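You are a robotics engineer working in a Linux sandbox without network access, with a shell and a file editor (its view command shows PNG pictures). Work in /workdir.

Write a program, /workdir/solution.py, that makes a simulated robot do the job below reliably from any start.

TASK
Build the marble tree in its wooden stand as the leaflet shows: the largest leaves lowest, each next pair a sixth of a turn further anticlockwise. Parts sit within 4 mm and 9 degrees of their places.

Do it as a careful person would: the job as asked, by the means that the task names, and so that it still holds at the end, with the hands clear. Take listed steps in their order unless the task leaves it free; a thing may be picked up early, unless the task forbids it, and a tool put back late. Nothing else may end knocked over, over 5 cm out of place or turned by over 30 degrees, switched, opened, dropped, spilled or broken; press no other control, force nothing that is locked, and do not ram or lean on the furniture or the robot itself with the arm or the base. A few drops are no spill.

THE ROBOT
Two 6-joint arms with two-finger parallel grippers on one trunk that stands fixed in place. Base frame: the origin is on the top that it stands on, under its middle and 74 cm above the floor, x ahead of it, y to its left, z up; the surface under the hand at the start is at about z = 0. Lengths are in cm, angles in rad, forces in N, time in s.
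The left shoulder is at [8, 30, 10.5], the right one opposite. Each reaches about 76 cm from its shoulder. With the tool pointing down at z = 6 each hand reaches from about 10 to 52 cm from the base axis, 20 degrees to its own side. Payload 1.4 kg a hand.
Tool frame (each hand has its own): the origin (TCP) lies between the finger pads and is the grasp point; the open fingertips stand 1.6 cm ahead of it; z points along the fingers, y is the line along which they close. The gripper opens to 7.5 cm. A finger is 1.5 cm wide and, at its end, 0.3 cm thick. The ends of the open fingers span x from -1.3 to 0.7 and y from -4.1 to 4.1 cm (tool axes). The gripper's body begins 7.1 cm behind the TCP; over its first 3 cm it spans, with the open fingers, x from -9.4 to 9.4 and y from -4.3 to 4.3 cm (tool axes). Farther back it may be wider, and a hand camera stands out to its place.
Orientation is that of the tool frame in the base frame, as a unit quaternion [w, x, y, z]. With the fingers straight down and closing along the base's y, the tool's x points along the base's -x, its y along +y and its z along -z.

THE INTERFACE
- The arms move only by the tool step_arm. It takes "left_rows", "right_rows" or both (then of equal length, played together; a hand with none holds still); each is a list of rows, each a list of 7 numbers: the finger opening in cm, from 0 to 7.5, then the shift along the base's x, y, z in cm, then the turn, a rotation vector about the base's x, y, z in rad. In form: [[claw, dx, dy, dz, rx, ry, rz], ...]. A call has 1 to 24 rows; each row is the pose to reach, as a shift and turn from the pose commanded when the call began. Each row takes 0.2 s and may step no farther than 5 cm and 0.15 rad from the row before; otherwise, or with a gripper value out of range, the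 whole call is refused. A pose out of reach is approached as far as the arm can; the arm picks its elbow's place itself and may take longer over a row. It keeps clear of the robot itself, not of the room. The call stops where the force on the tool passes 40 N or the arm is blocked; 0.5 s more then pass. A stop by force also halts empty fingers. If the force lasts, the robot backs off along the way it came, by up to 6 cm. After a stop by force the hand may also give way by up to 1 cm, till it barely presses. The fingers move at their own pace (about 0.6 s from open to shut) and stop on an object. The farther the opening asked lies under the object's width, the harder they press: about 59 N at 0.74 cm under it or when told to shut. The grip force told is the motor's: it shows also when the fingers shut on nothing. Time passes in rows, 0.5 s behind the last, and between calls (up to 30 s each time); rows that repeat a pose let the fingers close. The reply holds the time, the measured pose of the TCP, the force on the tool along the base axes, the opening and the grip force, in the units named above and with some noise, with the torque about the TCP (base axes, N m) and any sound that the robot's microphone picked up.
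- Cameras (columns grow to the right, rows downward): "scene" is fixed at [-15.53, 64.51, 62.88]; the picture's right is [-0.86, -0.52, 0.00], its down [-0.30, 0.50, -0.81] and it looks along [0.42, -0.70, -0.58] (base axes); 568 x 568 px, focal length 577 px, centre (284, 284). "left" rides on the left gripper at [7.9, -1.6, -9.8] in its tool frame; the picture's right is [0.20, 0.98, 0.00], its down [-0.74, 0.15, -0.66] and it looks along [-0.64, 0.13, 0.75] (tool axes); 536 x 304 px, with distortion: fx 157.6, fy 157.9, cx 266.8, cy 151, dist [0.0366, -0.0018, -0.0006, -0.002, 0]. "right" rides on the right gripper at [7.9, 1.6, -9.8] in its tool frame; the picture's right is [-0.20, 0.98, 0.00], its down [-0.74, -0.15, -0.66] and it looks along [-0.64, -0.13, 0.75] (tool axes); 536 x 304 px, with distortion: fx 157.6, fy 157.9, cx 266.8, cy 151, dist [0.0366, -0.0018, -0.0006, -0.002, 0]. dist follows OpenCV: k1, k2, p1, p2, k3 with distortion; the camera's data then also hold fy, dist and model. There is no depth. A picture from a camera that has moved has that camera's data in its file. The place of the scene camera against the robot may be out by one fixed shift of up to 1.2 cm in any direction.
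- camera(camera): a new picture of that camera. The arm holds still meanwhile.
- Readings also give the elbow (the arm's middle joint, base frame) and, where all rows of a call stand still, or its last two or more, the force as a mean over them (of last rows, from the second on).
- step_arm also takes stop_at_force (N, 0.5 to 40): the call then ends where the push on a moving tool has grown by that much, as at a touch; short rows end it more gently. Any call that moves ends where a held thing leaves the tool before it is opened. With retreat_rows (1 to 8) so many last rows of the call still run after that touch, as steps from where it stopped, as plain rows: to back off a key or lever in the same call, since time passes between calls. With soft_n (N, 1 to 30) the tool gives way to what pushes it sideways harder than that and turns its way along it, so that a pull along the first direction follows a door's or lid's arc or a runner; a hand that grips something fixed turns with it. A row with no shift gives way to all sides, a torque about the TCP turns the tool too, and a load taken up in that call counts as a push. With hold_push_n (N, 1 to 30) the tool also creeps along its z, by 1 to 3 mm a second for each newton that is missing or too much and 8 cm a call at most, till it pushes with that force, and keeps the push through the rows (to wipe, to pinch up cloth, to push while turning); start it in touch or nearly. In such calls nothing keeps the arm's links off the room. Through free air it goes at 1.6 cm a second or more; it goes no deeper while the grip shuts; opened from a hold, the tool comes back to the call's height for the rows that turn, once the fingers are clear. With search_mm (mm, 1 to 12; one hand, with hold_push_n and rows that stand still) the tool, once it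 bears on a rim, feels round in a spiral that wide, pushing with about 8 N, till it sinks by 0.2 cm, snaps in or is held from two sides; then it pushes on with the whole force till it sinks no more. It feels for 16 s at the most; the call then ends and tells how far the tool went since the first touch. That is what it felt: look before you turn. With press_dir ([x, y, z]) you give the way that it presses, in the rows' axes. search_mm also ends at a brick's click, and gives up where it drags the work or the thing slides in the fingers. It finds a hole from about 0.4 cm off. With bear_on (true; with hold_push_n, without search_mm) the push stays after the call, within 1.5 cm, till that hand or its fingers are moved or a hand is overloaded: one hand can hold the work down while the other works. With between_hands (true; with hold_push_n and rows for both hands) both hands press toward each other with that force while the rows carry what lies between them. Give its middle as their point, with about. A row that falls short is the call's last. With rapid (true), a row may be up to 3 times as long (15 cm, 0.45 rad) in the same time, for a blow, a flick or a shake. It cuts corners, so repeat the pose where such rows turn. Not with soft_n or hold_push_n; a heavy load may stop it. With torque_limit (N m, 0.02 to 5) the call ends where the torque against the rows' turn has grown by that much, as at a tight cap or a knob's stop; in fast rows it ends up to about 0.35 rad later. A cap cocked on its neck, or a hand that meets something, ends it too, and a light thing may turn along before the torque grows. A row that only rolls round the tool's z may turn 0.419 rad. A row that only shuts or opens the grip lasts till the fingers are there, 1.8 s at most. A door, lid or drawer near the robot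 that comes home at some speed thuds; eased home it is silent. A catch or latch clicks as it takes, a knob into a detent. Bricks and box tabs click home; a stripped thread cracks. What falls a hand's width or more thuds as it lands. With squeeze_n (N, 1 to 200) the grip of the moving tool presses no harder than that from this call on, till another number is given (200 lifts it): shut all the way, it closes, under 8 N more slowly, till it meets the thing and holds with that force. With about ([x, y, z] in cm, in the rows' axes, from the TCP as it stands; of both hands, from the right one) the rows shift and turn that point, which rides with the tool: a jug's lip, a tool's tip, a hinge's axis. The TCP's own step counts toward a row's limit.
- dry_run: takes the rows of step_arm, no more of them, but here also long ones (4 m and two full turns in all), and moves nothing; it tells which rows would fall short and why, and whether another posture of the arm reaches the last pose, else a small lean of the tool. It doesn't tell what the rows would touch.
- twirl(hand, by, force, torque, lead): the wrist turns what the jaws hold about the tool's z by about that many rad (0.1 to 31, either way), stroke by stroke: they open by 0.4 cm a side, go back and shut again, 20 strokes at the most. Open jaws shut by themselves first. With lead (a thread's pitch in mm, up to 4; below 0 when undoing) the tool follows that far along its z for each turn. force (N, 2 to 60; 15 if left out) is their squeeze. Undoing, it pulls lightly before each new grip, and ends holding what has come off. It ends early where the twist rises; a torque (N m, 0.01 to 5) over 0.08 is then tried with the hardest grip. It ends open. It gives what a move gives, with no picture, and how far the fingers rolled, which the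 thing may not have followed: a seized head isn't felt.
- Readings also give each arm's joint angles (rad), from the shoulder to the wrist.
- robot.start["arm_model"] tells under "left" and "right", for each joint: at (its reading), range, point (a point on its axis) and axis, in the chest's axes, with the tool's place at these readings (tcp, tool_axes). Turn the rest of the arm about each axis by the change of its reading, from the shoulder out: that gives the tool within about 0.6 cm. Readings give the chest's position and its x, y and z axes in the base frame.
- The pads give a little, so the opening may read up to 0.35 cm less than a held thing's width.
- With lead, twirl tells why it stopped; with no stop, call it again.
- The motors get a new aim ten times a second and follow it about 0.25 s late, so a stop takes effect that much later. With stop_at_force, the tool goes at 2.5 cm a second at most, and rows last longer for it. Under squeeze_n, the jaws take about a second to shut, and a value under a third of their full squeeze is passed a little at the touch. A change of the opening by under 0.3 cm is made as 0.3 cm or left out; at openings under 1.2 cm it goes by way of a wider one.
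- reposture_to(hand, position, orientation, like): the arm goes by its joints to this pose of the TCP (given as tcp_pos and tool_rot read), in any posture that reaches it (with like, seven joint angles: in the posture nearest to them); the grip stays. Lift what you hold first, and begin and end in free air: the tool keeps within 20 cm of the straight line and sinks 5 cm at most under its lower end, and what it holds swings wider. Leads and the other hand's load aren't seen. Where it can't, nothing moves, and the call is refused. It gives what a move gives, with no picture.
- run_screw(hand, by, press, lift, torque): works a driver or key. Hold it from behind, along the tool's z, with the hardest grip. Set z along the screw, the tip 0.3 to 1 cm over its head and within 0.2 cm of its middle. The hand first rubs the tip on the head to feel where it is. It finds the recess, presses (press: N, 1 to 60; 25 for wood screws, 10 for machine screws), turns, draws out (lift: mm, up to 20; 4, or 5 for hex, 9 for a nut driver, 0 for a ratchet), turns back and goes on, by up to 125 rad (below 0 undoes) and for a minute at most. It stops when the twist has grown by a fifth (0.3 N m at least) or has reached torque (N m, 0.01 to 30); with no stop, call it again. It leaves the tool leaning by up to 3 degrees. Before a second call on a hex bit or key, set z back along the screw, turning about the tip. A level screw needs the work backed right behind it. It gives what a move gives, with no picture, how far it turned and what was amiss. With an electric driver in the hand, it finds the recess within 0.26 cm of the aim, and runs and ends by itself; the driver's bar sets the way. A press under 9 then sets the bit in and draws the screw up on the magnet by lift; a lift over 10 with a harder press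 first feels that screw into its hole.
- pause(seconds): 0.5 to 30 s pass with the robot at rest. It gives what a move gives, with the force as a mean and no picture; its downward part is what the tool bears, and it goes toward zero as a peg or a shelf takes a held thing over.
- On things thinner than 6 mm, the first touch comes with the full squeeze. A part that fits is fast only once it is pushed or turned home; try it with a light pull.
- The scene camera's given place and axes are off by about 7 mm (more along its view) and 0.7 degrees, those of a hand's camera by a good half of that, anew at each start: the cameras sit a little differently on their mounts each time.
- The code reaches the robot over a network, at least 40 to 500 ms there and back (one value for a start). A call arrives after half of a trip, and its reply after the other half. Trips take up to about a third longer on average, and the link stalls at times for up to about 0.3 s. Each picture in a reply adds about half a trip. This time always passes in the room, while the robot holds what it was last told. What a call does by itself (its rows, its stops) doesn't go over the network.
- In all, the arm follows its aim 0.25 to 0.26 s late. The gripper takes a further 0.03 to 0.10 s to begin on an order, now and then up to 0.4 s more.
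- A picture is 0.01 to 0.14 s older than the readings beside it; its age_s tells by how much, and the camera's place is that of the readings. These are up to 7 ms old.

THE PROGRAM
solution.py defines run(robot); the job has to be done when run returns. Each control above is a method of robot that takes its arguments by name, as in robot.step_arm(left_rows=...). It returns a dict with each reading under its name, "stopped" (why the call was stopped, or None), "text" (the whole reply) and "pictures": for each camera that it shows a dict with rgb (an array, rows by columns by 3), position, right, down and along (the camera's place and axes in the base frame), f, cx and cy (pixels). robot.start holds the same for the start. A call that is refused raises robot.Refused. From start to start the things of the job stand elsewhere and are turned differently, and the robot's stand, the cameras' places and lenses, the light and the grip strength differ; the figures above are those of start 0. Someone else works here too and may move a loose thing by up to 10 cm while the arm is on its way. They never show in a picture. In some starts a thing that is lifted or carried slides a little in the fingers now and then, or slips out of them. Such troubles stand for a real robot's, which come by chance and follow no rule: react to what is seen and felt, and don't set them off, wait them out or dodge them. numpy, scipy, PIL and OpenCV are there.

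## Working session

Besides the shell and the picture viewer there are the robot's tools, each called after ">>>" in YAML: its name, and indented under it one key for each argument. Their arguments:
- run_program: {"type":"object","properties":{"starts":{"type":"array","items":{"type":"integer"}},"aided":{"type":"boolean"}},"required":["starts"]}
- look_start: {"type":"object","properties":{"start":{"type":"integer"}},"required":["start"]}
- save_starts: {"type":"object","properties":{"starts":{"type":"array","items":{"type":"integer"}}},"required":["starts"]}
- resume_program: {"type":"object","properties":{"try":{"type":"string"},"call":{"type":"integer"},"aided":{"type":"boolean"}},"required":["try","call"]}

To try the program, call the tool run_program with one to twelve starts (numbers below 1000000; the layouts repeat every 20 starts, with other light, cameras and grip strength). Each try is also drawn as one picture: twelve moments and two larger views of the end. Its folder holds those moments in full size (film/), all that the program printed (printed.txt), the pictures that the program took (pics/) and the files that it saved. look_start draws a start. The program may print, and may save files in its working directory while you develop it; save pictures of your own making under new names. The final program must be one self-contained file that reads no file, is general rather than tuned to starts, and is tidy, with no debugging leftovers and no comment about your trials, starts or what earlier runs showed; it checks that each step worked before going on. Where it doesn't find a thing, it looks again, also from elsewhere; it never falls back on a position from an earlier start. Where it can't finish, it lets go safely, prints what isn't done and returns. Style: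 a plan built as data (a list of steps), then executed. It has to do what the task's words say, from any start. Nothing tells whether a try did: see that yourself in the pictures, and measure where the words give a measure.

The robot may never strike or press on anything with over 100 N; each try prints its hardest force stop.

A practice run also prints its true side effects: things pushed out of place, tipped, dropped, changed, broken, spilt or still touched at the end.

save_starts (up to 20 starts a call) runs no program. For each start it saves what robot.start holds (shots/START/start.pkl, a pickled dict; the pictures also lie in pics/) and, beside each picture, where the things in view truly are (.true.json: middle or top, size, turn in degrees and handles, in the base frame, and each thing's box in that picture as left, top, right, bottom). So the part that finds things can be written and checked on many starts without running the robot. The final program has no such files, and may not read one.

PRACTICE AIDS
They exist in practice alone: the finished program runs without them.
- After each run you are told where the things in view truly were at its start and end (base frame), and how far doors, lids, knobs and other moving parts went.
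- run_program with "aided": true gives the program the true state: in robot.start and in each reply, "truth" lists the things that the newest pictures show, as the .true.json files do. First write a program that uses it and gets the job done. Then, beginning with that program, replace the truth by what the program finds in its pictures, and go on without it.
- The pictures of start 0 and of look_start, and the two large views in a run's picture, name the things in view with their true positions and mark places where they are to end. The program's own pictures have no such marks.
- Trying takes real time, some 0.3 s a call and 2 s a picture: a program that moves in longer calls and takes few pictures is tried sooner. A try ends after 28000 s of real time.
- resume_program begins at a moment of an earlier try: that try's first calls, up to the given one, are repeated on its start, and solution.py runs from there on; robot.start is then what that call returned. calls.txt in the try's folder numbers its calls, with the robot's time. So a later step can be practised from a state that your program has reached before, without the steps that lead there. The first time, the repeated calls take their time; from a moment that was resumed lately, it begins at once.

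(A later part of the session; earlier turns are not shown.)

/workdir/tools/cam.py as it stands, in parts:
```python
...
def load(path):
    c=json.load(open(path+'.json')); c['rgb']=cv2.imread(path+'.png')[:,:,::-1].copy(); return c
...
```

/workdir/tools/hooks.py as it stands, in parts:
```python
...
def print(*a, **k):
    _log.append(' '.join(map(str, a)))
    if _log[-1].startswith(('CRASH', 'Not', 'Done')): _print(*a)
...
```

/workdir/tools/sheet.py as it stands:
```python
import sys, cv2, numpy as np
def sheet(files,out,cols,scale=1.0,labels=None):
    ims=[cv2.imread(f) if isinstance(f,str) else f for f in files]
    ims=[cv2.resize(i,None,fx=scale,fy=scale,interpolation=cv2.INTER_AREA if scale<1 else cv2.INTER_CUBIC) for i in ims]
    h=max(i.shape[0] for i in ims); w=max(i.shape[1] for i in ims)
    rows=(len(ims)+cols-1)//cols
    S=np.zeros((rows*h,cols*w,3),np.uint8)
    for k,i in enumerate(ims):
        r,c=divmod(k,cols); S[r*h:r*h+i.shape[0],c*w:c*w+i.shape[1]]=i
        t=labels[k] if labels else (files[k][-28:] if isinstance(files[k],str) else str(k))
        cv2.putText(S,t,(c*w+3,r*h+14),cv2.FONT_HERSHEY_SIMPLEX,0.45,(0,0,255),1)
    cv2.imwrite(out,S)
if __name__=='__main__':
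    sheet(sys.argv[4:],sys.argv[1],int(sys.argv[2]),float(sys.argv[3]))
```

```bash
cd /workdir && cat src/i_build.py; cat hooks.py; cat mk.sh
```

```text
# ---------------------------------------------------------------- building

# Where a hand looks over the table from: (side, bearing toward the middle, distance, height, tilt).
LOOKOUTS = [("left", 25, 21, 18, 10), ("right", 12, 21, 18, 10), ("right", 48, 25, 18, 12),
            ("left", 55, 25, 18, 12), ("left", 22, 31, 19, 16), ("right", 10, 31, 19, 16),
            ("left", -10, 21, 18, 10), ("right", -25, 21, 18, 10), ("left", 30, 15, 14, 2), ("right", 20, 15, 14, 2),
            ("left", 55, 35, 20, 22), ("right", 55, 35, 20, 22)]
REST, SHOWING = (-15, 20, 18, 12), (60, 30, 36, 85)
NARROW = 1.5  # The opening of a hand that only looks.
IN_HAND = np.array([0.2, 0.03, 0.2, 0.4 * DEG, 3 * DEG, 2 * DEG])
SEATED = spread(0.025, 0.015, 0.25, 1.0)
AWKWARD = 5.0  # A part whose move to the tree costs more than this is first put somewhere handier.
TRIES = 9

Step = namedtuple("Step", "name action kind turn", defaults=(None, 0.0))


class Builder:
    def __init__(self, robot):
        self.bench = Bench(robot)
        self.resting = set()
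        self.homes = []  # Level places that parts were taken from, with the parts' kinds.
        self.spoilt = []  # Viewpoints that did not serve in this step.

    # Getting about

    def lookout(self, arm, bearing, distance, height, tilt):
        base = arm.kinematics.base
        heading = -np.sign(base[1]) * bearing * DEG
        return aimed(base + rot(UP * heading) @ [distance, 0, height], heading, tilt * DEG)

    def travel(self, arm, goal, opening=None):
        self.resting.discard(arm)
        widest = max(arm.width, opening or 0)
        arm.swing(Room(self.bench, arm).route(goal, widest), opening)

    def rest(self, arm):
        if arm not in self.resting:
            self.travel(arm, self.lookout(arm, *REST))
            self.resting.add(arm)

    def look_from(self, arm, target, bearings, distances, elevations, other_way=()):
        """Take a hand to the best viewpoint that it can get to and that leaves the other hand its way."""
        other, tried = self.bench.other(arm), list(self.spoilt)
        room = Room(self.bench, arm, sinks=other.command[2, 3] - other_way[-1][2, 3] if other_way else 0)
        for tool in viewpoints(room, target, bearings, distances, elevations, NARROW):
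            if len(tried) > len(self.spoilt) + 7:
                break
            if all(apart(tool, earlier)[0] > 4 for earlier in tried):
                tried.append(tool)
                try:
                    self.travel(arm, tool, NARROW)
                except Trouble as trouble:
                    print(f"Trying another viewpoint: {trouble}.")
                    continue
                if not other_way or other.may_go(other_way):
                    return tool
        self.spoilt = []
        raise Trouble("there is no viewpoint")

    # Finding

    def survey(self, kinds):
        """Look from one place after another until no part of these kinds is missing."""
        bench = self.bench
        for side, *place in LOOKOUTS:
            if not any(part.kind in kinds for part in bench.missing()):
                return
            arm = bench.arms[side == "right"]
            if not arm.held:
                self.rest(bench.other(arm))
                if Room(bench, arm).gap_at(self.lookout(arm, *place), WIDE_OPEN) > 2.5:
                    self.travel(arm, self.lookout(arm, *place), WIDE_OPEN)
                    bench.observe(arm)

    def find_parts(self, step):
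        for arm in self.bench.arms:
            arm.rise(3)
        self.survey(KIT)
        if not self.bench.stand.found:
            raise Trouble("the stand was not found")

    def study_stand(self, step):
        """Measure the turn of the stand's peg from near by, and choose the way the lowest leaves point."""
        bench, stand, scores = self.bench, self.bench.stand, NO_SCORES
        self.survey([STAND])
        arm = min(bench.arms, key=lambda arm: np.linalg.norm(arm.kinematics.base - stand.pose()[:3, 3]))
        self.rest(bench.other(arm))
        for aside, distances in ((0, (14, 16)), (-20, (9.5, 11, 13)), (20, (9.5, 11, 13))):
            peg = apply(stand.pose(), STAND_TOP * UP)
            ahead = np.arctan2(*(peg - arm.kinematics.base)[1::-1]) + aside * DEG
            self.look_from(arm, peg, [(ahead + k * DEG, abs(k) / 30) for k in range(-30, 31, 10)], distances, (45, 55))
            if not bench.observe(arm)[stand].good():
                stand.found = False
                raise Trouble("the stand is not where it was seen")
            scores = bench.find_turn(stand, scores)
        yaw = yaw_of(stand.pose())
        wanted = 90 * DEG if abs(wrap(yaw - 90 * DEG, 60 * DEG)) < 18 * DEG else 0
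        stand.turn(wanted - yaw + wrap(yaw - wanted, 60 * DEG))

    # The tree

    def host(self):
        """The part whose peg takes the next one."""
        return [part for part in self.bench.tree if part.colour not in LEAVES][-1]

    def seat_levels(self):
        """How high over the host's foot the next part sits, and how much of the peg stands over that."""
        top = self.bench.tree[-1]
        if top is self.bench.stand:
            return STAND_SEAT, STAND_TOP - STAND_SEAT
        height = TRUNK_BODY + HUB_HEIGHT * (top.colour in LEAVES)
        return height, TRUNK_TOP - height

    def seat(self, turn):
        """The next part's pose for a turn against the stand; the peg's play takes up a little of what it is off."""
        host = self.host().pose()
        wanted = yaw_of(self.bench.stand.pose()) + turn - yaw_of(host)
        off = wrap(wanted, 60 * DEG)
        return host @ upright(self.seat_levels()[0] * UP, wanted - off + np.clip(off, -1.5 * DEG, 1.5 * DEG))

    def move_to_tree(self, step, arms, part, place):
        goals = [self.seat(turn) for turn in step.turn + like_turns(step.kind)]
        return best_move(self.bench, arms, part, place, goals, self.seat_levels()[1] + OVER_PEG)

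    def free_homes(self, part):
        """Poses for a part on the places that others have left."""
        others = [other for other in self.bench.parts if other.in_the_way and other is not part]
        points = cKDTree(np.vstack([apply(other.pose(), other.shape.points) for other in others])[:, :2])
        for home, kind in self.homes:
            if kind.shape.reach > part.shape.reach - 1 and (kind.colour in LEAVES or part.colour not in LEAVES):
                if points.query(apply(home, part.shape.points)[:, :2])[0].min() > 0.8:
                    yield home

    # Taking a part

    def check_loose(self, arm, part, scores=NO_SCORES):
        """Look at a part that is about to be taken."""
        if not self.bench.observe(arm)[part].good() and not part.found:
            raise Trouble(f"the {part.kind.name} is not where it was seen")
        return self.bench.find_turn(part, scores) if part.kind is TRUNK else scores

    def take(self, move, plan):
        """Pick a part up; the move is planned again, for the same arm, when the part has been seen from near by."""
        arm, part, kind = move.arm, move.part, move.part.kind
        self.rest(self.bench.other(arm))
        self.travel(arm, shift(z=OVER_PICK) @ part.pose() @ move.grip, kind.opening)
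        scores = self.check_loose(arm, part)
        move = plan([arm], part, part.pose())
        if not move:
            raise Trouble(f"the {kind.name} is out of that hand's reach")
        over = shift(z=OVER_PICK) @ part.pose() @ move.grip
        if np.max(np.divide(apart(arm.hand.pose(), over), (1.5, 0.2))) > 1:
            self.travel(arm, over)
        arm.settle(arm.hand, shift(z=1.3) @ part.pose() @ move.grip, 0.3, 1)
        before = part.pose()
        self.check_loose(arm, part, scores)
        if apart(before, part.pose())[0] > 1:
            raise Trouble(f"the {kind.name} has been moved")
        part.turn(yaw_of(before) - yaw_of(part.pose()) + wrap(yaw_of(part.pose()) - yaw_of(before), kind.symmetry))
        home = upright(part.pose()[:3, 3], yaw_of(part.pose()))
        self.grasp(arm, part, move.grip)
        self.homes.append((home, kind))
        arm.rise(OVER_PICK - 1)
        return move

    def grasp(self, arm, part, grip):
        kind, tool = part.kind, part.pose() @ grip
        arm.settle(arm.hand, shift(z=1.3) @ tool, 0.13, 4)
        arm.glide(arm.hand, [shift(z=z) @ tool for z in (0.9, 0.5, 0.25, 0)])
        high = arm.miss(arm.hand, tool)[2]
        if 0.12 < high < 0.6:
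            arm.glide(arm.hand, [shift(z=-high) @ tool])
        arm.set_fingers(0)
        if not -0.35 < arm.width - kind.width < -0.02:
            width = arm.width
            arm.set_fingers(kind.opening)
            arm.rise(OVER_PICK)
            part.loosen(spread(0.5, 0.03, 1, 10))
            raise Trouble(f"the fingers shut to {width:.2f} cm on the {kind.name}")
        # The fingers centre the part, stand it square between them, and line up a peg's flats.
        pivot = about(2, np.arctan2(-grip[0, 1], grip[1, 1])) @ shift(z=kind.level + 0.5)
        meant = arm.hand.pose() @ inv(grip) @ pivot
        off = inv(meant) @ part.pose() @ pivot
        turn = rotvec(off[:3, :3]) * [0, 1, kind is not TRUNK]
        part.put(meant @ pose(rot(turn), off[:3, 3] * [1, 0, 1]) @ inv(pivot),
                 IN_HAND * [1, 1, 1, 1, 1, 0.5 if kind is TRUNK else 1], arm.hand, pivot)
        arm.held = part

    def set_down(self, arm, goal):
        """Put the part in the hand down at that pose, and let go of it."""
        part = arm.held
        self.travel(arm, shift(z=OVER_PICK - 1) @ goal @ inv(part.local()))
        arm.settle(part, shift(z=1.0) @ goal, 0.2, 2)
        arm.glide(part, [shift(z=z) @ goal for z in (0.6, 0.3, 0.1, -0.05)])
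        place, arm.held = part.pose(), None
        part.put(upright([*place[:2, 3], goal[2, 3]], yaw_of(place)), spread(0.4, 0.06, 0.7, 5))
        arm.set_fingers(part.kind.opening + 0.3)
        arm.rise(OVER_PICK)

    def bring_nearer(self, step, part, cost):
        """Move a part to a free place from which it goes to the tree at a lower cost, if there is one."""
        bench, goals = self.bench, []
        for home in self.free_homes(part):
            onward = self.move_to_tree(step, bench.arms, part, home)
            if onward and onward.cost < min(cost - 1.5, AWKWARD):
                goals += [home @ about(2, turn) for turn in like_turns(part.kind)]

        def plan(arms, part, place):
            return best_move(bench, arms, part, place, goals, OVER_PICK)

        move = plan(bench.arms, part, part.pose())
        if move and move.cost < cost - 1:
            move = self.take(move, plan)
            self.set_down(move.arm, move.goal)

    def fetch(self, step):
        """Pick up a part for this step. Those near a shoulder go first, being hard to lift high later."""
        bench, kind, plan = self.bench, step.kind, partial(self.move_to_tree, step)
        if not any(part.found for part in bench.loose() if part.kind is kind):
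            self.survey([kind])
        parts = [part for part in bench.loose() if part.found and part.kind is kind]
        if not parts:
            raise Trouble(f"the {kind.name} was not found")
        move = min(filter(None, (plan(bench.arms, part, part.pose()) for part in parts)), default=None,
                   key=lambda move: move.cost + 0.15 * np.linalg.norm(move.arm.kinematics.base - move.part.pose()[:3, 3]))
        if not move or move.cost > AWKWARD:
            part = move.part if move else parts[0]
            self.bring_nearer(step, part, move.cost if move else np.inf)
            move = plan(bench.arms, part, part.pose())
        if not move:
            raise Trouble(f"no hand can take the {kind.name} to the tree")
        return self.take(move, plan).arm

    # Putting it on

    def study_socket(self, arm):
        """Show the underside of the part in the hand to the other hand's camera, to see how its socket is turned."""
        bench, part, other, scores = self.bench, arm.held, self.bench.other(arm), NO_SCORES
        self.rest(other)
        self.travel(arm, self.lookout(arm, *SHOWING))
        for _ in range(2):
            place = part.pose()
            ahead, upward = np.arctan2(place[1, 2], place[0, 2]), np.arcsin(place[2, 2]) / DEG
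            bearings = [(ahead + k * DEG, abs(k) / 40) for k in range(-50, 51, 10)]
            self.spoilt.append(self.look_from(other, place[:3, 3], bearings, (12, 14, 16, 19), -upward + np.array([10, 25, -5])))
            bench.observe(*bench.arms)
            scores = bench.find_turn(part, scores)

    def watch(self, arm):
        """Bring the other hand's camera to where it sees the peg from the side of this hand."""
        heading = np.arctan2(-arm.hand.pose()[0, 1], arm.hand.pose()[1, 1])
        bearings = [(heading + angle, 4 * (1 - abs(np.sin(angle)))) for angle in ALL_ROUND if abs(np.sin(angle)) > 0.6]
        peg = apply(self.seat(0), self.seat_levels()[1] * UP)
        drop = arm.held.pose()[2, 3] - self.seat(0)[2, 3] + 1
        way = [shift(*offset) @ arm.command for z in np.linspace(1, -drop, 4)
               for offset in np.c_[ring(1.8, 5), np.full(5, z)]]
        elevations = (20, 30) if self.host() is self.bench.stand else (10, 20, 30)
        way = [tool for tool in way if arm.kinematics.margin(arm.kinematics.angles(tool)) > 0.03]
        return self.look_from(self.bench.other(arm), peg, bearings, (15, 17, 19, 22, 25), elevations, way)

    def look_at_held(self, arm):
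        bench, part = self.bench, arm.held
        bench.observe(*bench.arms)
        for view in bench.views:
            if not bench.sighting([part], [view]).good():
                raise Trouble(f"the {part.kind.name} does not show in the fingers")
        if not bench.sighting(bench.tree[-2:], [bench.views[bench.arms.index(bench.other(arm))]]).good():
            raise Trouble("the tree does not show where it was")

    def line_up(self, arm, turn):
        """Hold the part just over the peg, truly in line with it."""
        part, peg = arm.held, self.seat_levels()[1]
        arm.settle(part, shift(z=peg + 1.0) @ self.seat(turn), 0.3, 1)
        part.loosen(IN_HAND * [1, 0.3, 1, 0.5, 1, 0.1 if part.kind is TRUNK else 1])
        self.look_at_held(arm)
        for _ in range(4):
            arm.settle(part, shift(z=peg + 0.35) @ self.seat(turn), 0.06, 5)
            self.look_at_held(arm)
            if within(arm.miss(part, shift(z=peg + 0.35) @ self.seat(turn)), 0.08):
                return

    def lower(self, arm, turn):
        """Slide the part down the peg, with a little twisting where it catches; tells whether it went home."""
        part, seat, peg = arm.held, self.seat(turn), self.seat_levels()[1]

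        def go(heights, twists=(0,)):
            arm.glide(part, [shift(z=z) @ seat @ about(2, twist * DEG) for z, twist in product(heights, twists)])
            return arm.miss(part, seat)[2]

        height = go(peg - np.array([0, 0.3, 0.6, 0.9, 1.1]))
        for twist in (3, 6):
            if height > peg - 0.6:
                height = go([peg - 1.15], [twist, twist, -twist, -twist, 0])
        if height > peg - 0.6:
            return False
        height = go(np.arange(-0.1, max(height - 0.3, 0), 0.4)[::-1])
        if height > 0.1:
            height = go([-0.5], [0, 3, -3, 0])
        return height < 0.2

    def put_on(self, arm, turn):
        bench, part, peg = self.bench, arm.held, self.seat_levels()[1]
        self.rest(bench.other(arm))
        self.travel(arm, shift(z=peg + OVER_PEG) @ self.seat(turn) @ inv(part.local()))
        self.spoilt.append(self.watch(arm))
        for _ in range(3):
            self.line_up(arm, turn)
            home = self.lower(arm, turn)
            bench.stand.loosen(spread(0.1, 0, 0, 0.7))
            self.host().loosen(spread(0.02, 0, 0.2, 0.7))
            if home:
                break
            arm.rise(peg + OVER_PEG - arm.miss(part, self.seat(turn))[2])
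        else:
            raise Trouble(f"the {part.kind.name} does not go onto the peg")
        place = part.pose()
        arm.held = None
        part.put(place, spread(0.15, 0.15, 1.5, 1.0), self.host())
        arm.set_fingers(part.kind.opening + 0.3)
        arm.rise(peg + OVER_PEG)
        self.check_seated(part, turn)

    def check_seated(self, part, turn):
        sighting = self.bench.observe(*self.bench.arms)[part]
        seat = self.seat(turn)
        off = inv(seat) @ part.pose()
        twist = wrap(yaw_of(part.pose()) - yaw_of(self.bench.stand.pose()) - turn)
        if not sighting.good() or np.abs(off[:3, 3]).max() > 0.25 or lean_of(off) > 6 * DEG or abs(twist) > 7.5 * DEG:
            part.put(part.pose(), spread(0.2, 0.2, 2, 3))
            raise Trouble(f"the {part.kind.name} does not sit right")
        part.put(seat @ about(2, yaw_of(off)), SEATED, self.host())
        self.bench.tree.append(part)

    def add(self, step):
        bench = self.bench
        arm = next((arm for arm in bench.arms if arm.held), None) or self.fetch(step)
        if step.kind is BUD:
            self.study_socket(arm)
        turns = step.turn + like_turns(step.kind)
        best = best_goal(bench, arm, [self.seat(turn) for turn in turns], self.seat_levels()[1] + OVER_PEG)
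        if best is None:
            raise Trouble("this grip does not reach the tree")
        self.put_on(arm, turns[best])

    def put_back(self):
        """Set what a hand holds down on a free place."""
        for arm in self.bench.arms:
            if arm.held:
                goals = [home @ about(2, turn) for home in self.free_homes(arm.held) for turn in like_turns(arm.held.kind)]
                best = best_goal(self.bench, arm, goals, OVER_PICK)
                if best is not None:
                    self.rest(self.bench.other(arm))
                    self.set_down(arm, goals[best])

    def clear_hands(self, step):
        self.put_back()
        for arm in self.bench.arms:
            self.rest(arm)

    def perform(self, step):
        """Try a step till it has worked; every third try begins with empty hands."""
        self.spoilt = []
        for attempt in range(TRIES):
            try:
                if attempt % 3 == 0:
                    self.put_back()
                step.action(self, step)
                return True
            except Trouble as trouble:
                print(f"Trouble: {trouble}.")
        return False


PLAN = [Step("find the parts", Builder.find_parts), Step("measure the stand", Builder.study_stand)]
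for storey, leaf_colour in enumerate(LEAVES):
    PLAN += [Step(f"put on trunk piece {storey + 1}", Builder.add, TRUNK),
             Step(f"put on the {leaf_colour} leaves", Builder.add, LEAF[leaf_colour], storey * 60 * DEG)]
PLAN += [Step("put on the bud", Builder.add, BUD), Step("clear the hands", Builder.clear_hands)]


def run(robot):
    builder = Builder(robot)
    for number, step in enumerate(PLAN):
        if not builder.perform(step):
            builder.perform(PLAN[-1])
            print("Not done:", ", ".join(step.name for step in PLAN[number:]))
            return
    print("Done: the marble tree is built.")
#!/bin/bash
# mk.sh [dev [limit]]
cd /workdir; cat src/a_geom.py src/a2_const.py src/[b-z]_*.py > solution.py
if [ "$1" = dev ]; then cat tools/hooks.py >> solution.py; [ -n "$2" ] && echo "_D['limit']=$2" >> solution.py; fi
python3 -m py_compile solution.py; rm -rf __pycache__cat: hooks.py: No such file or directory
```

```bash
cd /workdir && cat tools/hooks.py; echo ------; cat tools/sim.py; echo -----; cat tools/sum.py; ls tools runs
```

```text
# ======== development hooks (never in the final file)
import pickle, time, traceback
np.set_printoptions(precision=2, suppress=True, linewidth=200)
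_D = dict(calls=[], truth={}, snaps=[], reply=None, t0=time.time(), pics=[], limit=None, b=None, n=0)
_print, _log = print, []
def print(*a, **k):
    _log.append(' '.join(map(str, a)))
    if _log[-1].startswith(('CRASH', 'Not', 'Done')): _print(*a)
def _kind(n): return {'tree stand': 'stand', 'pink bud': 'bud'}.get(n, n)
class _Robot:
    def __init__(s, r): s.r, s.start = r, r.start; s.Refused = r.Refused
    def step_arm(s, **k):
        _D['n'] += 1; _D['reply'] = r = s.r.step_arm(**k)
        h = [x for x in k if x.endswith('rows')][0]; _D['calls'].append((_D['n'], k, {a: b for a, b in r.items() if a not in ('pictures', 'truth')}))
        if r['stopped']: print('   STOP', _D['n'], r['stopped'], [r[h[:-4] + x] for x in ('tcp_pos', 'force')])
        if 'out of reach' in r['text']: print('   SHORT', _D['n'], r['text'][r['text'].index('out of reach'):][:160].replace(chr(10), ' '))
        return r
    def dry_run(s, **k):
        _D['n'] += 1; r = s.r.dry_run(**k); r = r if isinstance(r, dict) else {'text': r}
        if 'short' in r['text']: print('   DRY', _D['n'], r['text'][:200])
        return r
    def camera(s, camera):
        _D['n'] += 1; r = s.r.camera(camera=camera); _D['pics'].append((camera, dict(r['pictures'][camera], reply={a: b for a, b in r.items() if a.startswith(camera)}), r.get('truth') or [])); return r
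def _frames(b): return [f for a in b.arms for f in (a.hand, a.camera, *a.fingers)] + b.parts
def _snap(b):
    F = _frames(b)
    return dict(est=b.estimate.save(), frames=[(None if f.parent is None else F.index(f.parent), f.base.copy(), f.basis.copy(), getattr(f, 'found', 0), getattr(f, 'in_the_way', 0)) for f in F],
                tree=[b.parts.index(p) for p in b.tree], arms=[(a.angles, a.width, a.held and b.parts.index(a.held), a.gains) for a in b.arms])
def _true(p, truth):
    T = [t for t in truth if _kind(t['name']) == p.kind.name]
    if not T: return None
    h = p.shape.points[:, 2].max() / 2; c = apply(p.pose(), h * UP)
    t = min(T, key=lambda t: np.linalg.norm(c - t['centre']))
    if p.kind is TRUNK and np.linalg.norm(c - t['centre']) > 2.5: return None
    return np.r_[c - t['centre'], wrap(yaw_of(p.pose()) - t['yaw'] * DEG, p.kind.symmetry) / DEG, lean_of(p.pose()) / DEG, t['tilt']]
_observe = Bench.observe
def _obs(self, *arms):
    snap = _snap(self); _D['pics'] = []; t = time.process_time()
    s = _observe(self, *arms); truth = [t for _, _, T in _D['pics'] for t in T]
    snap.update(pics=_D['pics'], n=_D['n']); _D['snaps'].append(snap); _D['last'] = truth
    out = f"  look#{len(_D['snaps'])-1} call{_D['n']} {''.join(a.side[0] for a in arms)} "
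    out += ' '.join(f"{p.kind.name[:3]}{'' if p.found else '?'}{v.confirmed/v.expected:.2f}" for p, v in s.items() if p.kind and v.expected > 25)
    p = _D.get('part')
    if p is not None and p.found and len(arms) == 2:
        out += ' |' + ' '.join('%d/%d' % self.sighting(q, [v]) for v in self.views for q in ([p], self.tree[-2:]))
        e1, e0 = _true(p, truth), _true(_D['b'].host(), truth)
        if e1 is not None and e0 is not None: out += f"\n      REL {e1[:4]-e0[:4]} lean {e1[4:]} host {e0[3:]}"
    elif p is not None and p.found: out += f"\n      ABS {_true(p, truth)}"
    else: out += '\n      ' + ' '.join(f"{q.kind.name[:3]}{e[:4]}" for q in self.parts if q.found for e in [_true(q, truth)] if e is not None)
    print(out); return s
Bench.observe = _obs
_ft = Bench.find_turn
def _f(self, part, *a):
    s = _ft(self, part, *a); print('    turn', part.kind.name, round(s[14:17].mean()-np.r_[s[:8],s[23:]].max()), _true(part, _D['last'])); return s
Bench.find_turn = _f
_miss = Arm.miss
def _m(self, frame, goal):
    m = _miss(self, frame, goal); who = traceback.extract_stack(limit=2)[0].name; r = _D['reply']
    print(f"    {who} call{_D['n']} miss {m[:3]} {m[3:]/DEG} lead {self.lead[:3]} F {r[self.side+'_force']} w {self.width}"); return m
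Arm.miss = _m
_grasp, _take = Builder.grasp, Builder.take
def _t(self, m, plan):
    _D['part'] = m.part
    print(f"  move {m.arm.side} cost {m.cost:.2f} at {m.part.pose()[:3,3]} tilt {np.arccos(-m.grip[2,2])/DEG:.0f} heading {np.arctan2(-m.grip[0,1], m.grip[1,1])/DEG:.0f} to {m.goal[:3,3]}"); return _take(self, m, plan)
Builder.take = _t
_perform = Builder.perform
def _p(self, step):
    _D['b'] = self; print(f"== {step.name} call{_D['n']} t={(_D['reply'] or {}).get('time')} real={time.time()-_D['t0']:.0f}")
    return _perform(self, step)
Builder.perform = _p
_run = run
def run(robot):
    global PLAN
    PLAN = [PLAN[i] for i in _D['limit']] if isinstance(_D['limit'], tuple) else PLAN[:_D['limit']]
    try: _run(_Robot(robot))
    except Exception: print('CRASH', traceback.format_exc().strip().split(chr(10))[-1]); print(' ' + traceback.format_exc())
    finally: pickle.dump(_D['calls'], open('calls.pkl', 'wb')); pickle.dump(_D['snaps'], open('snaps.pkl', 'wb')); open('debug.txt', 'w').write('\n'.join(_log) + '\n')
------
# kinematic stand-in with oracle vision: tests flow and planning only.  sim.py [layouts]
from dev import *
import p1,traceback
class Sim:
    Refused=RuntimeError; trace=False; picks=0
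    def __init__(s,k):
        s.start=pickle.load(open(f'shots/{k}/start.pkl','rb')); s.things=[]; s.n=0; s.rows=0; s.worst=(9,); s.hook=None
        for t in p1.truth(k):
            kd=kind_of(t['name']); K={'trunk':TRUNK,'stand':STAND,'bud':BUD}.get(kd) or LEAF[kd]
            if not any(q['kind'] is K and np.hypot(*(q['pose'][:2,3]-t['centre'][:2]))<1 for q in s.things):
                s.things.append(dict(kind=K,pose=upright([*t['centre'][:2],t['foot_top_z'][0]],t['yaw']*DEG),arm=None))
        s.cmd={h:toolpose(s.start,h) for h in ('left','right')}; s.w={h:7.5 for h in s.cmd}
        s.kin={h:Kinematics(s.start['arm_model'][h],np.array(s.start['chest position'])) for h in s.cmd}
        s.tool={h:s.cmd[h].copy() for h in s.cmd}
    def reply(s,text=''):
        r=dict(stopped=None,text=text,time=s.rows*.2+s.n*.7)
        for h,t in s.tool.items():
            K=s.kin[h]; j=np.zeros(7); j[K.JOINTS]=K.angles(t)*K.signs+K.MIDDLES
            r.update({h+'_joint angles':j,h+'_tool_rot':np.roll(Rotation.from_matrix(t[:3,:3]).as_quat(),1),h+'_tcp_pos':t[:3,3],h+'_grip_width':s.w[h],h+'_force':[0,0,0]})
        return r
    def dry_run(s,**k): return dict(text='every row is in reach')
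    def step_arm(s,**k):
        s.n+=1; (key,rows),=[x for x in k.items() if x[0].endswith('rows')]; h=key[:-5]; c=s.cmd[h]; text=''; last=np.zeros(7); assert 1<=len(rows)<=24
        for r in np.array(rows):
            assert np.linalg.norm(r[1:4]-last[1:4])<=5 and apart(twisted(r[1:]),twisted(last[1:]))[1]<=.15 and 0<=r[0]<=7.5; last=r; s.rows+=1
            p=pose(rot(r[4:])@c[:3,:3],c[:3,3]+r[1:4]); a=s.kin[h].angles(shift(z=.4)@p)
            if a is None or min((a-s.kin[h].low).min(),(s.kin[h].high-a).min())<0: text='out of reach'; continue
            s.cmd[h]=p; s.tool[h]=t=shift(z=.4)@p; held=[q for q in s.things if q['arm']==h]
            for q in held: q['pose']=t@q['rel']
            if r[0]==0 and not held:
                s.w[h]=0
                for q in s.things[::-1]:
                    l=apply(inv(t)@q['pose'],q['kind'].shape.points); l=l[(l[:,2]<1.6)&(l[:,2]>-1)&(l[:,0]<.7)&(l[:,0]>-1.5)&(abs(l[:,1])<2)]
                    if len(l)>5 and q['kind'] is not STAND and not s.w[h]: S_=setattr(s,'picks',s.picks+1); q.update(arm=h,rel=inv(t)@q['pose']); s.w[h]=np.ptp(l[:,1])-.1 if lean_of(q['pose'])>.5 else q['kind'].width-.1
            elif r[0]>0:
                s.w[h]=r[0]
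                for q in held:
                    q['arm']=None
                    if lean_of(q['pose'])>.2 and lean_of(q['pose'])<.8: q['pose']=upright([*q['pose'][:2,3],0],0)
        if s.hook: s.hook(s,h)
        return s.reply(text)
def oracle(self,*arms):
    S=self.arms[0].robot; out={p:Sighting(0,0) for p in self.parts}; self.views=[0,0]
    if S.trace: _p(' look',[(a.side,a.hand.pose()[:3,3].round(),(a.angles/DEG).round()) for a in arms])
    def seen(P):
        for a in arms:
            l=apply(inv(a.camera.pose()),P[:3,3])
            if l[2]>0 and abs(l[0])<1.5*l[2] and abs(l[1])<.9*l[2] and np.linalg.norm(l)<42: return True
    used=[]
    for p in sorted(self.parts,key=lambda p:not p.found):
        c=[i for i,q in enumerate(S.things) if q['kind'] is p.kind and i not in used]
        i=min(c,key=lambda i:apart(S.things[i]['pose'],p.pose())[0],default=None)
        if p.found:
            if i is not None and apart(S.things[i]['pose'],p.pose())[0]<1.5:
                used.append(i)
                if seen(p.pose()): out[p]=Sighting(100,100)
            elif seen(p.pose()):
                out[p]=Sighting(0,100)
                if p in self.loose(): p.found=False
        else:
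            c=[i for i in c if seen(S.things[i]['pose'])]
            if c: used.append(c[0]); p.put(S.things[c[0]]['pose'],spread(.1,.1,1,1)); p.found=p.in_the_way=True; y=np.r_[self.sides,p.pose()[1,3]]; self.sides=np.array([y.min(),y.max()]); out[p]=Sighting(100,100)
    return out
Bench.observe=oracle; Bench.sighting=lambda *a:Sighting(100,100); Bench.find_turn=lambda s,p,e=0:0; Estimate.fit=lambda *a,**k:{}
def go(k,hook=None,steps=None):
    S=Sim(k); S.hook=hook; t=time.time(); log=[]
    globals()['print']=_p
    import dev; dev.print=lambda *a:log.append(f'[{S.n}]'+' '.join(map(str,a)))
    try: dev.run(S)
    except Exception: log.append(traceback.format_exc()[-900:])
    _p(k,'picks',S.picks,f'calls {S.n} rows {S.rows} cpu {time.time()-t:.0f}',' '.join(dict((x.split(']',1)[-1],x[:70] if 'Trace' not in x else x) for x in log).values())[:900],flush=True); return S
_p=print
if __name__=='__main__':
    for k in list(map(int,sys.argv[1:])) or range(20): go(k)
-----
# sum.py RUN : compact summary of a run's tries
import sys,glob,re,pickle,numpy as np
from collections import Counter
for d in sorted(glob.glob(f'/workdir/runs/{sys.argv[1]}_*'),key=lambda d:int(d.split('start')[-1])):
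    try: L=open(d+'/debug.txt').read().split('\n')
    except FileNotFoundError: L=open(d+'/printed.txt').read().split('\n')
    out=[];cur=''
    for l in L:
        if l.startswith('=='): cur=l.split(' call')[0].replace('== put on ','').replace('the ','').replace(' leaves','').replace('trunk piece ','T'); t=l
        elif l.startswith(('Trouble','Trying','CRASH','   STOP','   SHORT')): out.append(cur+': '+l.replace('Trouble: the ','').strip()[:60])
    print(d.split('/')[-1],L[-2][:30],'|',re.sub(r'.* call','c',t),'|','; '.join(k+(f' x{n}' if n>1 else '') for k,n in Counter(out).items())[:600])
runs:
002_start1
003_start0
004_start0
005_start0
005_start7
006_start12
007_start1
008_start0
009_start0
010_start0
011_start12
012_start1
013_start1
014_start1
015_start1
016_start1
017_start1
018_start0
018_start12
018_start4
018_start8
019_start0
019_start4
019_start8
020_start0
020_start1
020_start12
020_start2
020_start3
020_start4
021_start2
021_start4
022_start0
022_start1
022_start10
022_start12
022_start2
022_start5
022_start6
022_start7
022_start8
022_start9

tools:
base.py
bot2.py
c1.py
c2.py
cam.py
colstat.py
dbg.sh
dev.py
e1.py
e2.py
e3.py
e4.py
e5.py
e6.py
e7.py
ed.py
edit.sh
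fitshape.py
fitstand.py
g1.py
g2.py
g3.py
g4.py
g5.py
g6.py
hooks.py
kin.py
lab.py
lab2.py
lab3.py
lab4.py
lab5.py
lab6.py
lab7.py
moved.py
p1.py
r1.py
r2.py
r3.py
reg.py
rel.py
s1.py
s2.py
s3.py
s4.py
s5.py
shapes0.py
sheet.py
sim.py
snap.py
sum.py
t1.py
t10.py
t11.py
t12.py
t13.py
t2.py
t3.py
t4.py
t5.py
t6.py
t7.py
t8.py
t9.py
txt.py
v.py
vis0.py
yaws.py
```

```bash
cd /workdir && ./mk.sh dev && wc -l solution.py
```

```text
1674 solution.py
```

>>> run_program:
  starts: [3,10,11,13,15,16]
  aided: true

```text
start 3: the program ran to its end; ended at 5 s after 3 calls; force stops 0; side effects: none; picture: runs/023_start3/film.png
truly, at the start (base frame, cm): tree stand middle [29.4, -8.3, 1.4], turned -86.0 degrees; trunk piece middle [25.3, -30.3, 2.3], turned -85.0 degrees; purple leaf pair middle [31.0, 13.9, 1.0], turned -93.0 degrees; trunk piece middle [25.2, -36.5, 2.3], turned -104.0 degrees; blue leaf pair middle [23.3, 26.7, 1.0], turned -86.0 degrees; trunk piece middle [25.2, -42.7, 2.3], turned -68.0 degrees; green leaf pair middle [38.7, 27.3, 1.0], turned -95.0 degrees; trunk piece middle [31.5, -30.4, 2.3], turned -81.0 degrees; yellow leaf pair middle [38.7, 12.1, 1.0], turned -84.0 degrees; trunk piece middle [31.4, -36.6, 2.3], turned -96.0 degrees; orange leaf pair middle [23.3, 11.5, 1.0], turned -97.0 degrees; trunk piece middle [31.4, -42.8, 2.3], turned -73.0 degrees; red leaf pair middle [31.0, 29.1, 1.0], turned -82.0 degrees; pink bud middle [37.6, -36.6, 2.5], turned -80.0 degrees; trunk tray middle [31.4, -36.6, 0.5], turned -90.0 degrees; marble tree leaflet middle [56.4, -23.0, 13.3], turned -99.0 degrees
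truly, at the end (base frame, cm): tree stand middle [29.4, -8.3, 1.4], turned -86.0 degrees; trunk piece middle [25.3, -30.3, 2.3], turned -85.0 degrees; purple leaf pair middle [31.0, 13.9, 1.0], turned -93.0 degrees; trunk piece middle [25.2, -36.5, 2.3], turned -104.0 degrees; blue leaf pair middle [23.3, 26.7, 1.0], turned -86.0 degrees; trunk piece middle [25.2, -42.7, 2.3], turned -68.0 degrees; green leaf pair middle [38.7, 27.3, 1.0], turned -95.0 degrees; trunk piece middle [31.5, -30.4, 2.3], turned -81.0 degrees; yellow leaf pair middle [38.7, 12.1, 1.0], turned -84.0 degrees; trunk piece middle [31.4, -36.6, 2.3], turned -96.0 degrees; orange leaf pair middle [23.3, 11.5, 1.0], turned -97.0 degrees; trunk piece middle [31.4, -42.8, 2.3], turned -73.0 degrees; red leaf pair middle [31.0, 29.1, 1.0], turned -82.0 degrees; pink bud middle [37.6, -36.6, 2.5], turned -80.0 degrees; leaf tray middle [31.0, 20.0, 0.5], turned -90.0 degrees; trunk tray middle [31.4, -36.6, 0.5], turned -90.0 degrees
CRASH KeyError: 'left_joint angles'

start 10: the program ran to its end; ended at 5 s after 3 calls; force stops 0; side effects: none; picture: runs/023_start10/film.png
truly, at the start (base frame, cm): tree stand middle [21.5, -8.4, 1.4], turned -7.0 degrees; trunk piece middle [22.2, -27.1, 2.3], turned -85.0 degrees; purple leaf pair middle [25.7, 14.8, 1.0], turned -92.0 degrees; trunk piece middle [22.3, -33.3, 2.3], turned -104.0 degrees; blue leaf pair middle [17.8, 27.5, 1.0], turned -85.0 degrees; trunk piece middle [22.3, -39.5, 2.3], turned -68.0 degrees; green leaf pair middle [33.2, 28.4, 1.0], turned -94.0 degrees; trunk piece middle [28.4, -27.1, 2.3], turned -81.0 degrees; yellow leaf pair middle [33.4, 13.2, 1.0], turned -83.0 degrees; trunk piece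 middle [28.5, -33.3, 2.3], turned -96.0 degrees; orange leaf pair middle [18.0, 12.3, 1.0], turned -96.0 degrees; trunk piece middle [28.5, -39.5, 2.3], turned -73.0 degrees; red leaf pair middle [25.5, 30.0, 1.0], turned -81.0 degrees; pink bud middle [34.7, -33.3, 2.5], turned -80.0 degrees; trunk tray middle [28.5, -33.3, 0.5], turned -90.0 degrees; leaf tray middle [25.6, 20.9, 0.5], turned -89.0 degrees
truly, at the end (base frame, cm): tree stand middle [21.5, -8.4, 1.4], turned -7.0 degrees; trunk piece middle [22.2, -27.1, 2.3], turned -85.0 degrees; purple leaf pair middle [25.7, 14.8, 1.0], turned -92.0 degrees; trunk piece middle [22.3, -33.3, 2.3], turned -104.0 degrees; blue leaf pair middle [17.8, 27.5, 1.0], turned -85.0 degrees; trunk piece middle [22.3, -39.5, 2.3], turned -68.0 degrees; green leaf pair middle [33.2, 28.4, 1.0], turned -94.0 degrees; trunk piece middle [28.4, -27.1, 2.3], turned -81.0 degrees; yellow leaf pair middle [33.4, 13.2, 1.0], turned -83.0 degrees; trunk piece middle [28.5, -33.3, 2.3], turned -96.0 degrees; orange leaf pair middle [18.0, 12.3, 1.0], turned -96.0 degrees; trunk piece middle [28.5, -39.5, 2.3], turned -73.0 degrees; red leaf pair middle [25.5, 30.0, 1.0], turned -81.0 degrees; pink bud middle [34.7, -33.3, 2.5], turned -80.0 degrees; leaf tray middle [25.6, 20.9, 0.5], turned -89.0 degrees; trunk tray middle [28.5, -33.3, 0.5], turned -90.0 degrees
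CRASH KeyError: 'left_joint angles'

start 11: the program ran to its end; ended at 4 s after 3 calls; force stops 0; side effects: none; picture: runs/023_start11/film.png
truly, at the start (base frame, cm): tree stand middle [28.7, -7.2, 1.4], turned -88.0 degrees; trunk piece middle [23.9, -26.8, 2.3], turned -93.0 degrees; purple leaf pair middle [29.0, 14.7, 1.0], turned -98.0 degrees; trunk piece middle [23.0, -33.0, 2.3], turned -112.0 degrees; blue leaf pair middle [22.3, 28.1, 1.0], turned -91.0 degrees; trunk piece middle [22.1, -39.1, 2.3], turned -76.0 degrees; green leaf pair middle [37.7, 27.5, 1.0], turned -100.0 degrees; trunk piece middle [30.0, -27.7, 2.3], turned -89.0 degrees; yellow leaf pair middle [36.5, 12.3, 1.0], turned -89.0 degrees; trunk piece middle [29.1, -33.9, 2.3], turned -104.0 degrees; orange leaf pair middle [21.1, 12.9, 1.0], turned -102.0 degrees; trunk piece middle [28.3, -40.0, 2.3], turned -81.0 degrees; red leaf pair middle [30.2, 29.9, 1.0], turned -87.0 degrees; pink bud middle [35.3, -34.8, 2.5], turned -88.0 degrees; trunk tray middle [29.1, -33.9, 0.5], turned -98.0 degrees; leaf tray middle [29.5, 20.8, 0.5], turned -95.0 degrees
truly, at the end (base frame, cm): tree stand middle [28.7, -7.2, 1.4], turned -88.0 degrees; trunk piece middle [23.9, -26.8, 2.3], turned -93.0 degrees; purple leaf pair middle [29.0, 14.7, 1.0], turned -98.0 degrees; trunk piece middle [23.0, -33.0, 2.3], turned -112.0 degrees; blue leaf pair middle [22.3, 28.1, 1.0], turned -91.0 degrees; trunk piece middle [22.1, -39.1, 2.3], turned -76.0 degrees; green leaf pair middle [37.7, 27.5, 1.0], turned -100.0 degrees; trunk piece middle [30.0, -27.7, 2.3], turned -89.0 degrees; yellow leaf pair middle [36.5, 12.3, 1.0], turned -89.0 degrees; trunk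 piece middle [29.1, -33.9, 2.3], turned -104.0 degrees; orange leaf pair middle [21.1, 12.9, 1.0], turned -102.0 degrees; trunk piece middle [28.3, -40.0, 2.3], turned -81.0 degrees; red leaf pair middle [30.2, 29.9, 1.0], turned -87.0 degrees; pink bud middle [35.3, -34.8, 2.5], turned -88.0 degrees; trunk tray middle [29.1, -33.9, 0.5], turned -98.0 degrees; leaf tray middle [29.5, 20.8, 0.5], turned -95.0 degrees
CRASH KeyError: 'left_joint angles'

start 13: the program ran to its end; ended at 5 s after 3 calls; force stops 0; side effects: none; picture: runs/023_start13/film.png
truly, at the start (base frame, cm): tree stand middle [28.6, -8.6, 1.4], turned -173.0 degrees; trunk piece middle [24.6, -28.2, 2.3], turned -90.0 degrees; purple leaf pair middle [30.2, 13.4, 1.0], turned -96.0 degrees; trunk piece middle [24.1, -34.4, 2.3], turned -109.0 degrees; blue leaf pair middle [23.1, 26.5, 1.0], turned -89.0 degrees; trunk piece middle [23.6, -40.6, 2.3], turned -73.0 degrees; green leaf pair middle [38.5, 26.4, 1.0], turned -98.0 degrees; trunk piece middle [30.8, -28.8, 2.3], turned -86.0 degrees; yellow leaf pair middle [37.9, 11.2, 1.0], turned -87.0 degrees; trunk piece middle [30.3, -34.9, 2.3], turned -101.0 degrees; orange leaf pair middle [22.4, 11.3, 1.0], turned -100.0 degrees; trunk piece middle [29.8, -41.1, 2.3], turned -78.0 degrees; red leaf pair middle [30.9, 28.6, 1.0], turned -85.0 degrees; pink bud middle [36.5, -35.5, 2.5], turned -85.0 degrees; trunk tray middle [30.3, -34.9, 0.5], turned -95.0 degrees; leaf tray middle [30.5, 19.5, 0.5], turned -93.0 degrees
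truly, at the end (base frame, cm): tree stand middle [28.6, -8.6, 1.4], turned -173.0 degrees; trunk piece middle [24.6, -28.2, 2.3], turned -90.0 degrees; purple leaf pair middle [30.2, 13.4, 1.0], turned -96.0 degrees; trunk piece middle [24.1, -34.4, 2.3], turned -109.0 degrees; blue leaf pair middle [23.1, 26.5, 1.0], turned -89.0 degrees; trunk piece middle [23.6, -40.6, 2.3], turned -73.0 degrees; green leaf pair middle [38.5, 26.4, 1.0], turned -98.0 degrees; trunk piece middle [30.8, -28.8, 2.3], turned -86.0 degrees; yellow leaf pair middle [37.9, 11.2, 1.0], turned -87.0 degrees; trunk piece middle [30.3, -34.9, 2.3], turned -101.0 degrees; orange leaf pair middle [22.4, 11.3, 1.0], turned -100.0 degrees; trunk piece middle [29.8, -41.1, 2.3], turned -78.0 degrees; red leaf pair middle [30.9, 28.6, 1.0], turned -85.0 degrees; pink bud middle [36.5, -35.5, 2.5], turned -85.0 degrees; trunk tray middle [30.3, -34.9, 0.5], turned -95.0 degrees; leaf tray middle [30.5, 19.5, 0.5], turned -93.0 degrees
CRASH KeyError: 'left_joint angles'

start 15: the program ran to its end; ended at 5 s after 4 calls; force stops 0; side effects: none; picture: runs/023_start15/film.png
truly, at the start (base frame, cm): tree stand middle [33.8, -7.8, 1.4], turned -2.0 degrees; trunk piece middle [24.7, -26.1, 2.3], turned -93.0 degrees; purple leaf pair middle [29.0, 14.5, 1.0], turned -96.0 degrees; trunk piece middle [23.9, -32.3, 2.3], turned -112.0 degrees; blue leaf pair middle [22.1, 27.7, 1.0], turned -89.0 degrees; trunk piece middle [23.0, -38.4, 2.3], turned -76.0 degrees; green leaf pair middle [37.5, 27.4, 1.0], turned -98.0 degrees; trunk piece middle [30.9, -27.0, 2.3], turned -89.0 degrees; yellow leaf pair middle [36.6, 12.2, 1.0], turned -87.0 degrees; trunk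 piece middle [30.0, -33.1, 2.3], turned -104.0 degrees; orange leaf pair middle [21.2, 12.6, 1.0], turned -100.0 degrees; trunk piece middle [29.1, -39.3, 2.3], turned -81.0 degrees; red leaf pair middle [29.9, 29.7, 1.0], turned -85.0 degrees; pink bud middle [36.1, -34.0, 2.5], turned -88.0 degrees; trunk tray middle [30.0, -33.1, 0.5], turned -98.0 degrees; leaf tray middle [29.4, 20.6, 0.5], turned -93.0 degrees
truly, at the end (base frame, cm): tree stand middle [33.8, -7.8, 1.4], turned -2.0 degrees; trunk piece middle [24.7, -26.1, 2.3], turned -93.0 degrees; purple leaf pair middle [29.0, 14.5, 1.0], turned -96.0 degrees; trunk piece middle [23.9, -32.3, 2.3], turned -112.0 degrees; blue leaf pair middle [22.1, 27.7, 1.0], turned -89.0 degrees; trunk piece middle [23.0, -38.4, 2.3], turned -76.0 degrees; green leaf pair middle [37.5, 27.4, 1.0], turned -98.0 degrees; trunk piece middle [30.9, -27.0, 2.3], turned -89.0 degrees; yellow leaf pair middle [36.6, 12.2, 1.0], turned -87.0 degrees; trunk piece middle [30.0, -33.1, 2.3], turned -104.0 degrees; orange leaf pair middle [21.2, 12.6, 1.0], turned -100.0 degrees; trunk piece middle [29.1, -39.3, 2.3], turned -81.0 degrees; red leaf pair middle [29.9, 29.7, 1.0], turned -85.0 degrees; pink bud middle [36.1, -34.0, 2.5], turned -88.0 degrees; leaf tray middle [29.4, 20.6, 0.5], turned -93.0 degrees; trunk tray middle [30.0, -33.1, 0.5], turned -98.0 degrees
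CRASH KeyError: 'left_joint angles'

start 16: the program ran to its end; ended at 6 s after 3 calls; force stops 0; side effects: none; picture: runs/023_start16/film.png
truly, at the start (base frame, cm): tree stand middle [23.2, 2.0, 1.4], turned 99.0 degrees; trunk piece middle [23.9, -16.1, 2.3], turned -85.0 degrees; purple leaf pair middle [31.0, 23.9, 1.0], turned -93.0 degrees; trunk piece middle [23.9, -22.3, 2.3], turned -104.0 degrees; blue leaf pair middle [16.9, 42.6, 0.6], turned 82.0 degrees; trunk piece middle [23.8, -28.5, 2.3], turned -68.0 degrees; green leaf pair middle [38.7, 37.3, 1.0], turned -95.0 degrees; trunk piece middle [30.1, -16.2, 2.3], turned -81.0 degrees; yellow leaf pair middle [38.7, 22.1, 1.0], turned -84.0 degrees; trunk piece middle [30.1, -22.4, 2.3], turned -96.0 degrees; orange leaf pair middle [23.3, 21.5, 1.0], turned -97.0 degrees; trunk piece middle [30.0, -28.6, 2.3], turned -73.0 degrees; red leaf pair middle [31.0, 39.1, 1.0], turned -82.0 degrees; pink bud middle [36.3, -22.4, 2.5], turned -80.0 degrees; leaf tray middle [31.0, 30.0, 0.5], turned -90.0 degrees; trunk tray middle [30.1, -22.4, 0.5], turned -90.0 degrees
truly, at the end (base frame, cm): tree stand middle [23.2, 2.0, 1.4], turned 99.0 degrees; trunk piece middle [23.9, -16.1, 2.3], turned -85.0 degrees; purple leaf pair middle [31.0, 23.9, 1.0], turned -93.0 degrees; trunk piece middle [23.9, -22.3, 2.3], turned -104.0 degrees; blue leaf pair middle [16.9, 42.6, 0.6], turned 82.0 degrees; trunk piece middle [23.8, -28.5, 2.3], turned -68.0 degrees; green leaf pair middle [38.7, 37.3, 1.0], turned -95.0 degrees; trunk piece middle [30.1, -16.2, 2.3], turned -81.0 degrees; yellow leaf pair middle [38.7, 22.1, 1.0], turned -84.0 degrees; trunk piece middle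 [30.1, -22.4, 2.3], turned -96.0 degrees; orange leaf pair middle [23.3, 21.5, 1.0], turned -97.0 degrees; trunk piece middle [30.0, -28.6, 2.3], turned -73.0 degrees; red leaf pair middle [31.0, 39.1, 1.0], turned -82.0 degrees; pink bud middle [36.3, -22.4, 2.5], turned -80.0 degrees; leaf tray middle [31.0, 30.0, 0.5], turned -90.0 degrees; trunk tray middle [30.1, -22.4, 0.5], turned -90.0 degrees
CRASH KeyError: 'left_joint angles'
```

```bash
cd /workdir && cat tools/dev.py | head -40; cat > /tmp/a.py <<'E'
import pickle,numpy as np
S=pickle.load(open('/workdir/runs/022_start2/snaps.pkl','rb'))
for s in S[5:8]:
    for cam,p,t in s['pics']:
        print(cam,{k:v for k,v in p.items() if k!='rgb'})
C=pickle.load(open('/workdir/runs/022_start2/calls.pkl','rb'))
print(C[3][2])
E
python3 /tmp/a.py | cut -c1-900; grep -n "reply" tools/rel.py | head
```

```text
import sys,pickle,json,glob,time
sys.path.insert(0,'/workdir/tools')
from sheet import sheet
for _f in sorted(glob.glob('/workdir/src/[a-z]*.py'),key=lambda f:f.replace('a_geom','a0')): exec(compile(open(_f).read(),_f,'exec'))
np.set_printoptions(precision=2,suppress=True,linewidth=200)
def told(p): return pose(Rotation.from_matrix(np.array([p['right'],p['down'],p['along']]).T).as_matrix(),p['position'])
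def kind_of(n): return {'trunk piece':'trunk','tree stand':'stand','pink bud':'bud'}.get(n,n.split()[0] if 'pair' in n else None)
def shapes(): return dict(trunk=trunk_shape(),stand=stand_shape(),bud=bud_shape(),**{c:leaf_shape(c) for c in LEAVES})
CO=dict(trunk='brown',stand='brown',bud='pink',**{c:c for c in LEAVES})
def draw(v,outs,c=None,half=(268,152),z=2,reach=2):
    x0,y0=(0,0) if c is None else (int(c[0]-half[0]),int(c[1]-half[1]))
    M=np.array([[z,0,-x0*z],[0,z,-y0*z]],float)
    im=cv2.warpAffine(np.clip(v.image,0,255).astype(np.uint8)[:,:,::-1],M,(int(2*half[0]*z),int(2*half[1]*z)),flags=cv2.INTER_CUBIC)
    for o in outs:
        if o.view is not v or not len(o): continue
        off,tr=o.match(reach)
        for p,b,t,f in zip(o.pixels(),o.border,tr,off):
            cv2.circle(im,tuple(np.round((p-[x0,y0])*z).astype(int)),1 if z>2 else 0,((255,255,0) if b else (255,255,255)) if t>.2 and abs(f)<1.2 else (0,0,255),-1)
    return im
def toolpose(r,h): return pose(Rotation.from_quat(np.roll(r[h+'_tool_rot'],-1)).as_matrix(),r[h+'_tcp_pos'])
right {'position': array([ 20.65, -13.42,  13.09]), 'right': array([-0.5557,  0.8187,  0.1448]), 'down': array([ 0.2505, -0.0013,  0.9681]), 'along': array([ 0.7928,  0.5743, -0.2043]), 'f': 157.6, 'cx': 266.8, 'cy': 151.0, 'fy': 157.9, 'dist': array([ 0.0366, -0.0018, -0.0006, -0.002 ,  0.    ]), 'model': 'radial', 'age_s': 0.024}
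right {'position': array([21.32, -9.42,  9.48]), 'right': array([-0.5387,  0.8304,  0.1423]), 'down': array([0.2582, 0.002 , 0.9661]), 'along': array([ 0.802 ,  0.5572, -0.2155]), 'f': 157.6, 'cx': 266.8, 'cy': 151.0, 'fy': 157.9, 'dist': array([ 0.0366, -0.0018, -0.0006, -0.002 ,  0.    ]), 'model': 'radial', 'age_s': 0.052}
right {'position': array([ 24.53, -12.48,   9.73]), 'right': array([-0.9523,  0.2862,  0.106 ]), 'down': array([0.1567, 0.1604, 0.9745]), 'along': array([ 0.2619,  0.9447, -0.1975]), 'f': 157.6, 'cx': 266.8, 'cy': 151.0, 'fy': 157.9, 'dist': array([ 0.0366, -0.0018, -0.0006, -0.002 ,  0.    ]), 'model': 'radial', 'age_s': 0.023}
{'stopped': None, 'text': "time: 10.0\nleft_tcp_pos: [25.63, 34.81, 17.73]\nleft_tool_rot: [0.091, -0.137, 0.986, 0.009]\nleft_force: [0.8, 0.0, 1.0]\nleft_wrist_torque: [0.01, -0.03, 0.0]\nleft_grip_width: 7.5\nleft_gripper_force: 0.1\nleft_joint angles: [-0.248, -0.243, 0.0, 1.812, 1.389, 1.569, 0.028]\nleft_elbow: [1.79, 28.89, 36.11]\nright_tcp_pos: [26.36, -25.6, 17.94]\nright_tool_rot: [0.087, -0.097, 0.991, 0.011]\nright_force: [-0.5, -0.2, -1.0]\nright_wrist_torque: [0.05, -0.04, 0.0]\nright_grip_width: 7.5\nright_gripper_force: 0.0\nright_joint angles: [0.208, -0.211, 0.0, 1.778, 1.398, 1.567, 0.01]\nright_elbow: [2.6, -30.7, 36.3]\nright joints allow a turn about the tool's z of: [2.269, -2.269]\nchest position: [-0.01, 0.01, 10.49]\nchest axes: [[1.0, 0.0, 0.0], [0.0, 1.0, 0.0], [0.0, 0.0, 1.0]]\nhead pan, tilt: [-0.079, 1.026]", 'time': 10.0, 'left_tcp_pos': [25.63, 34.81, 17
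```

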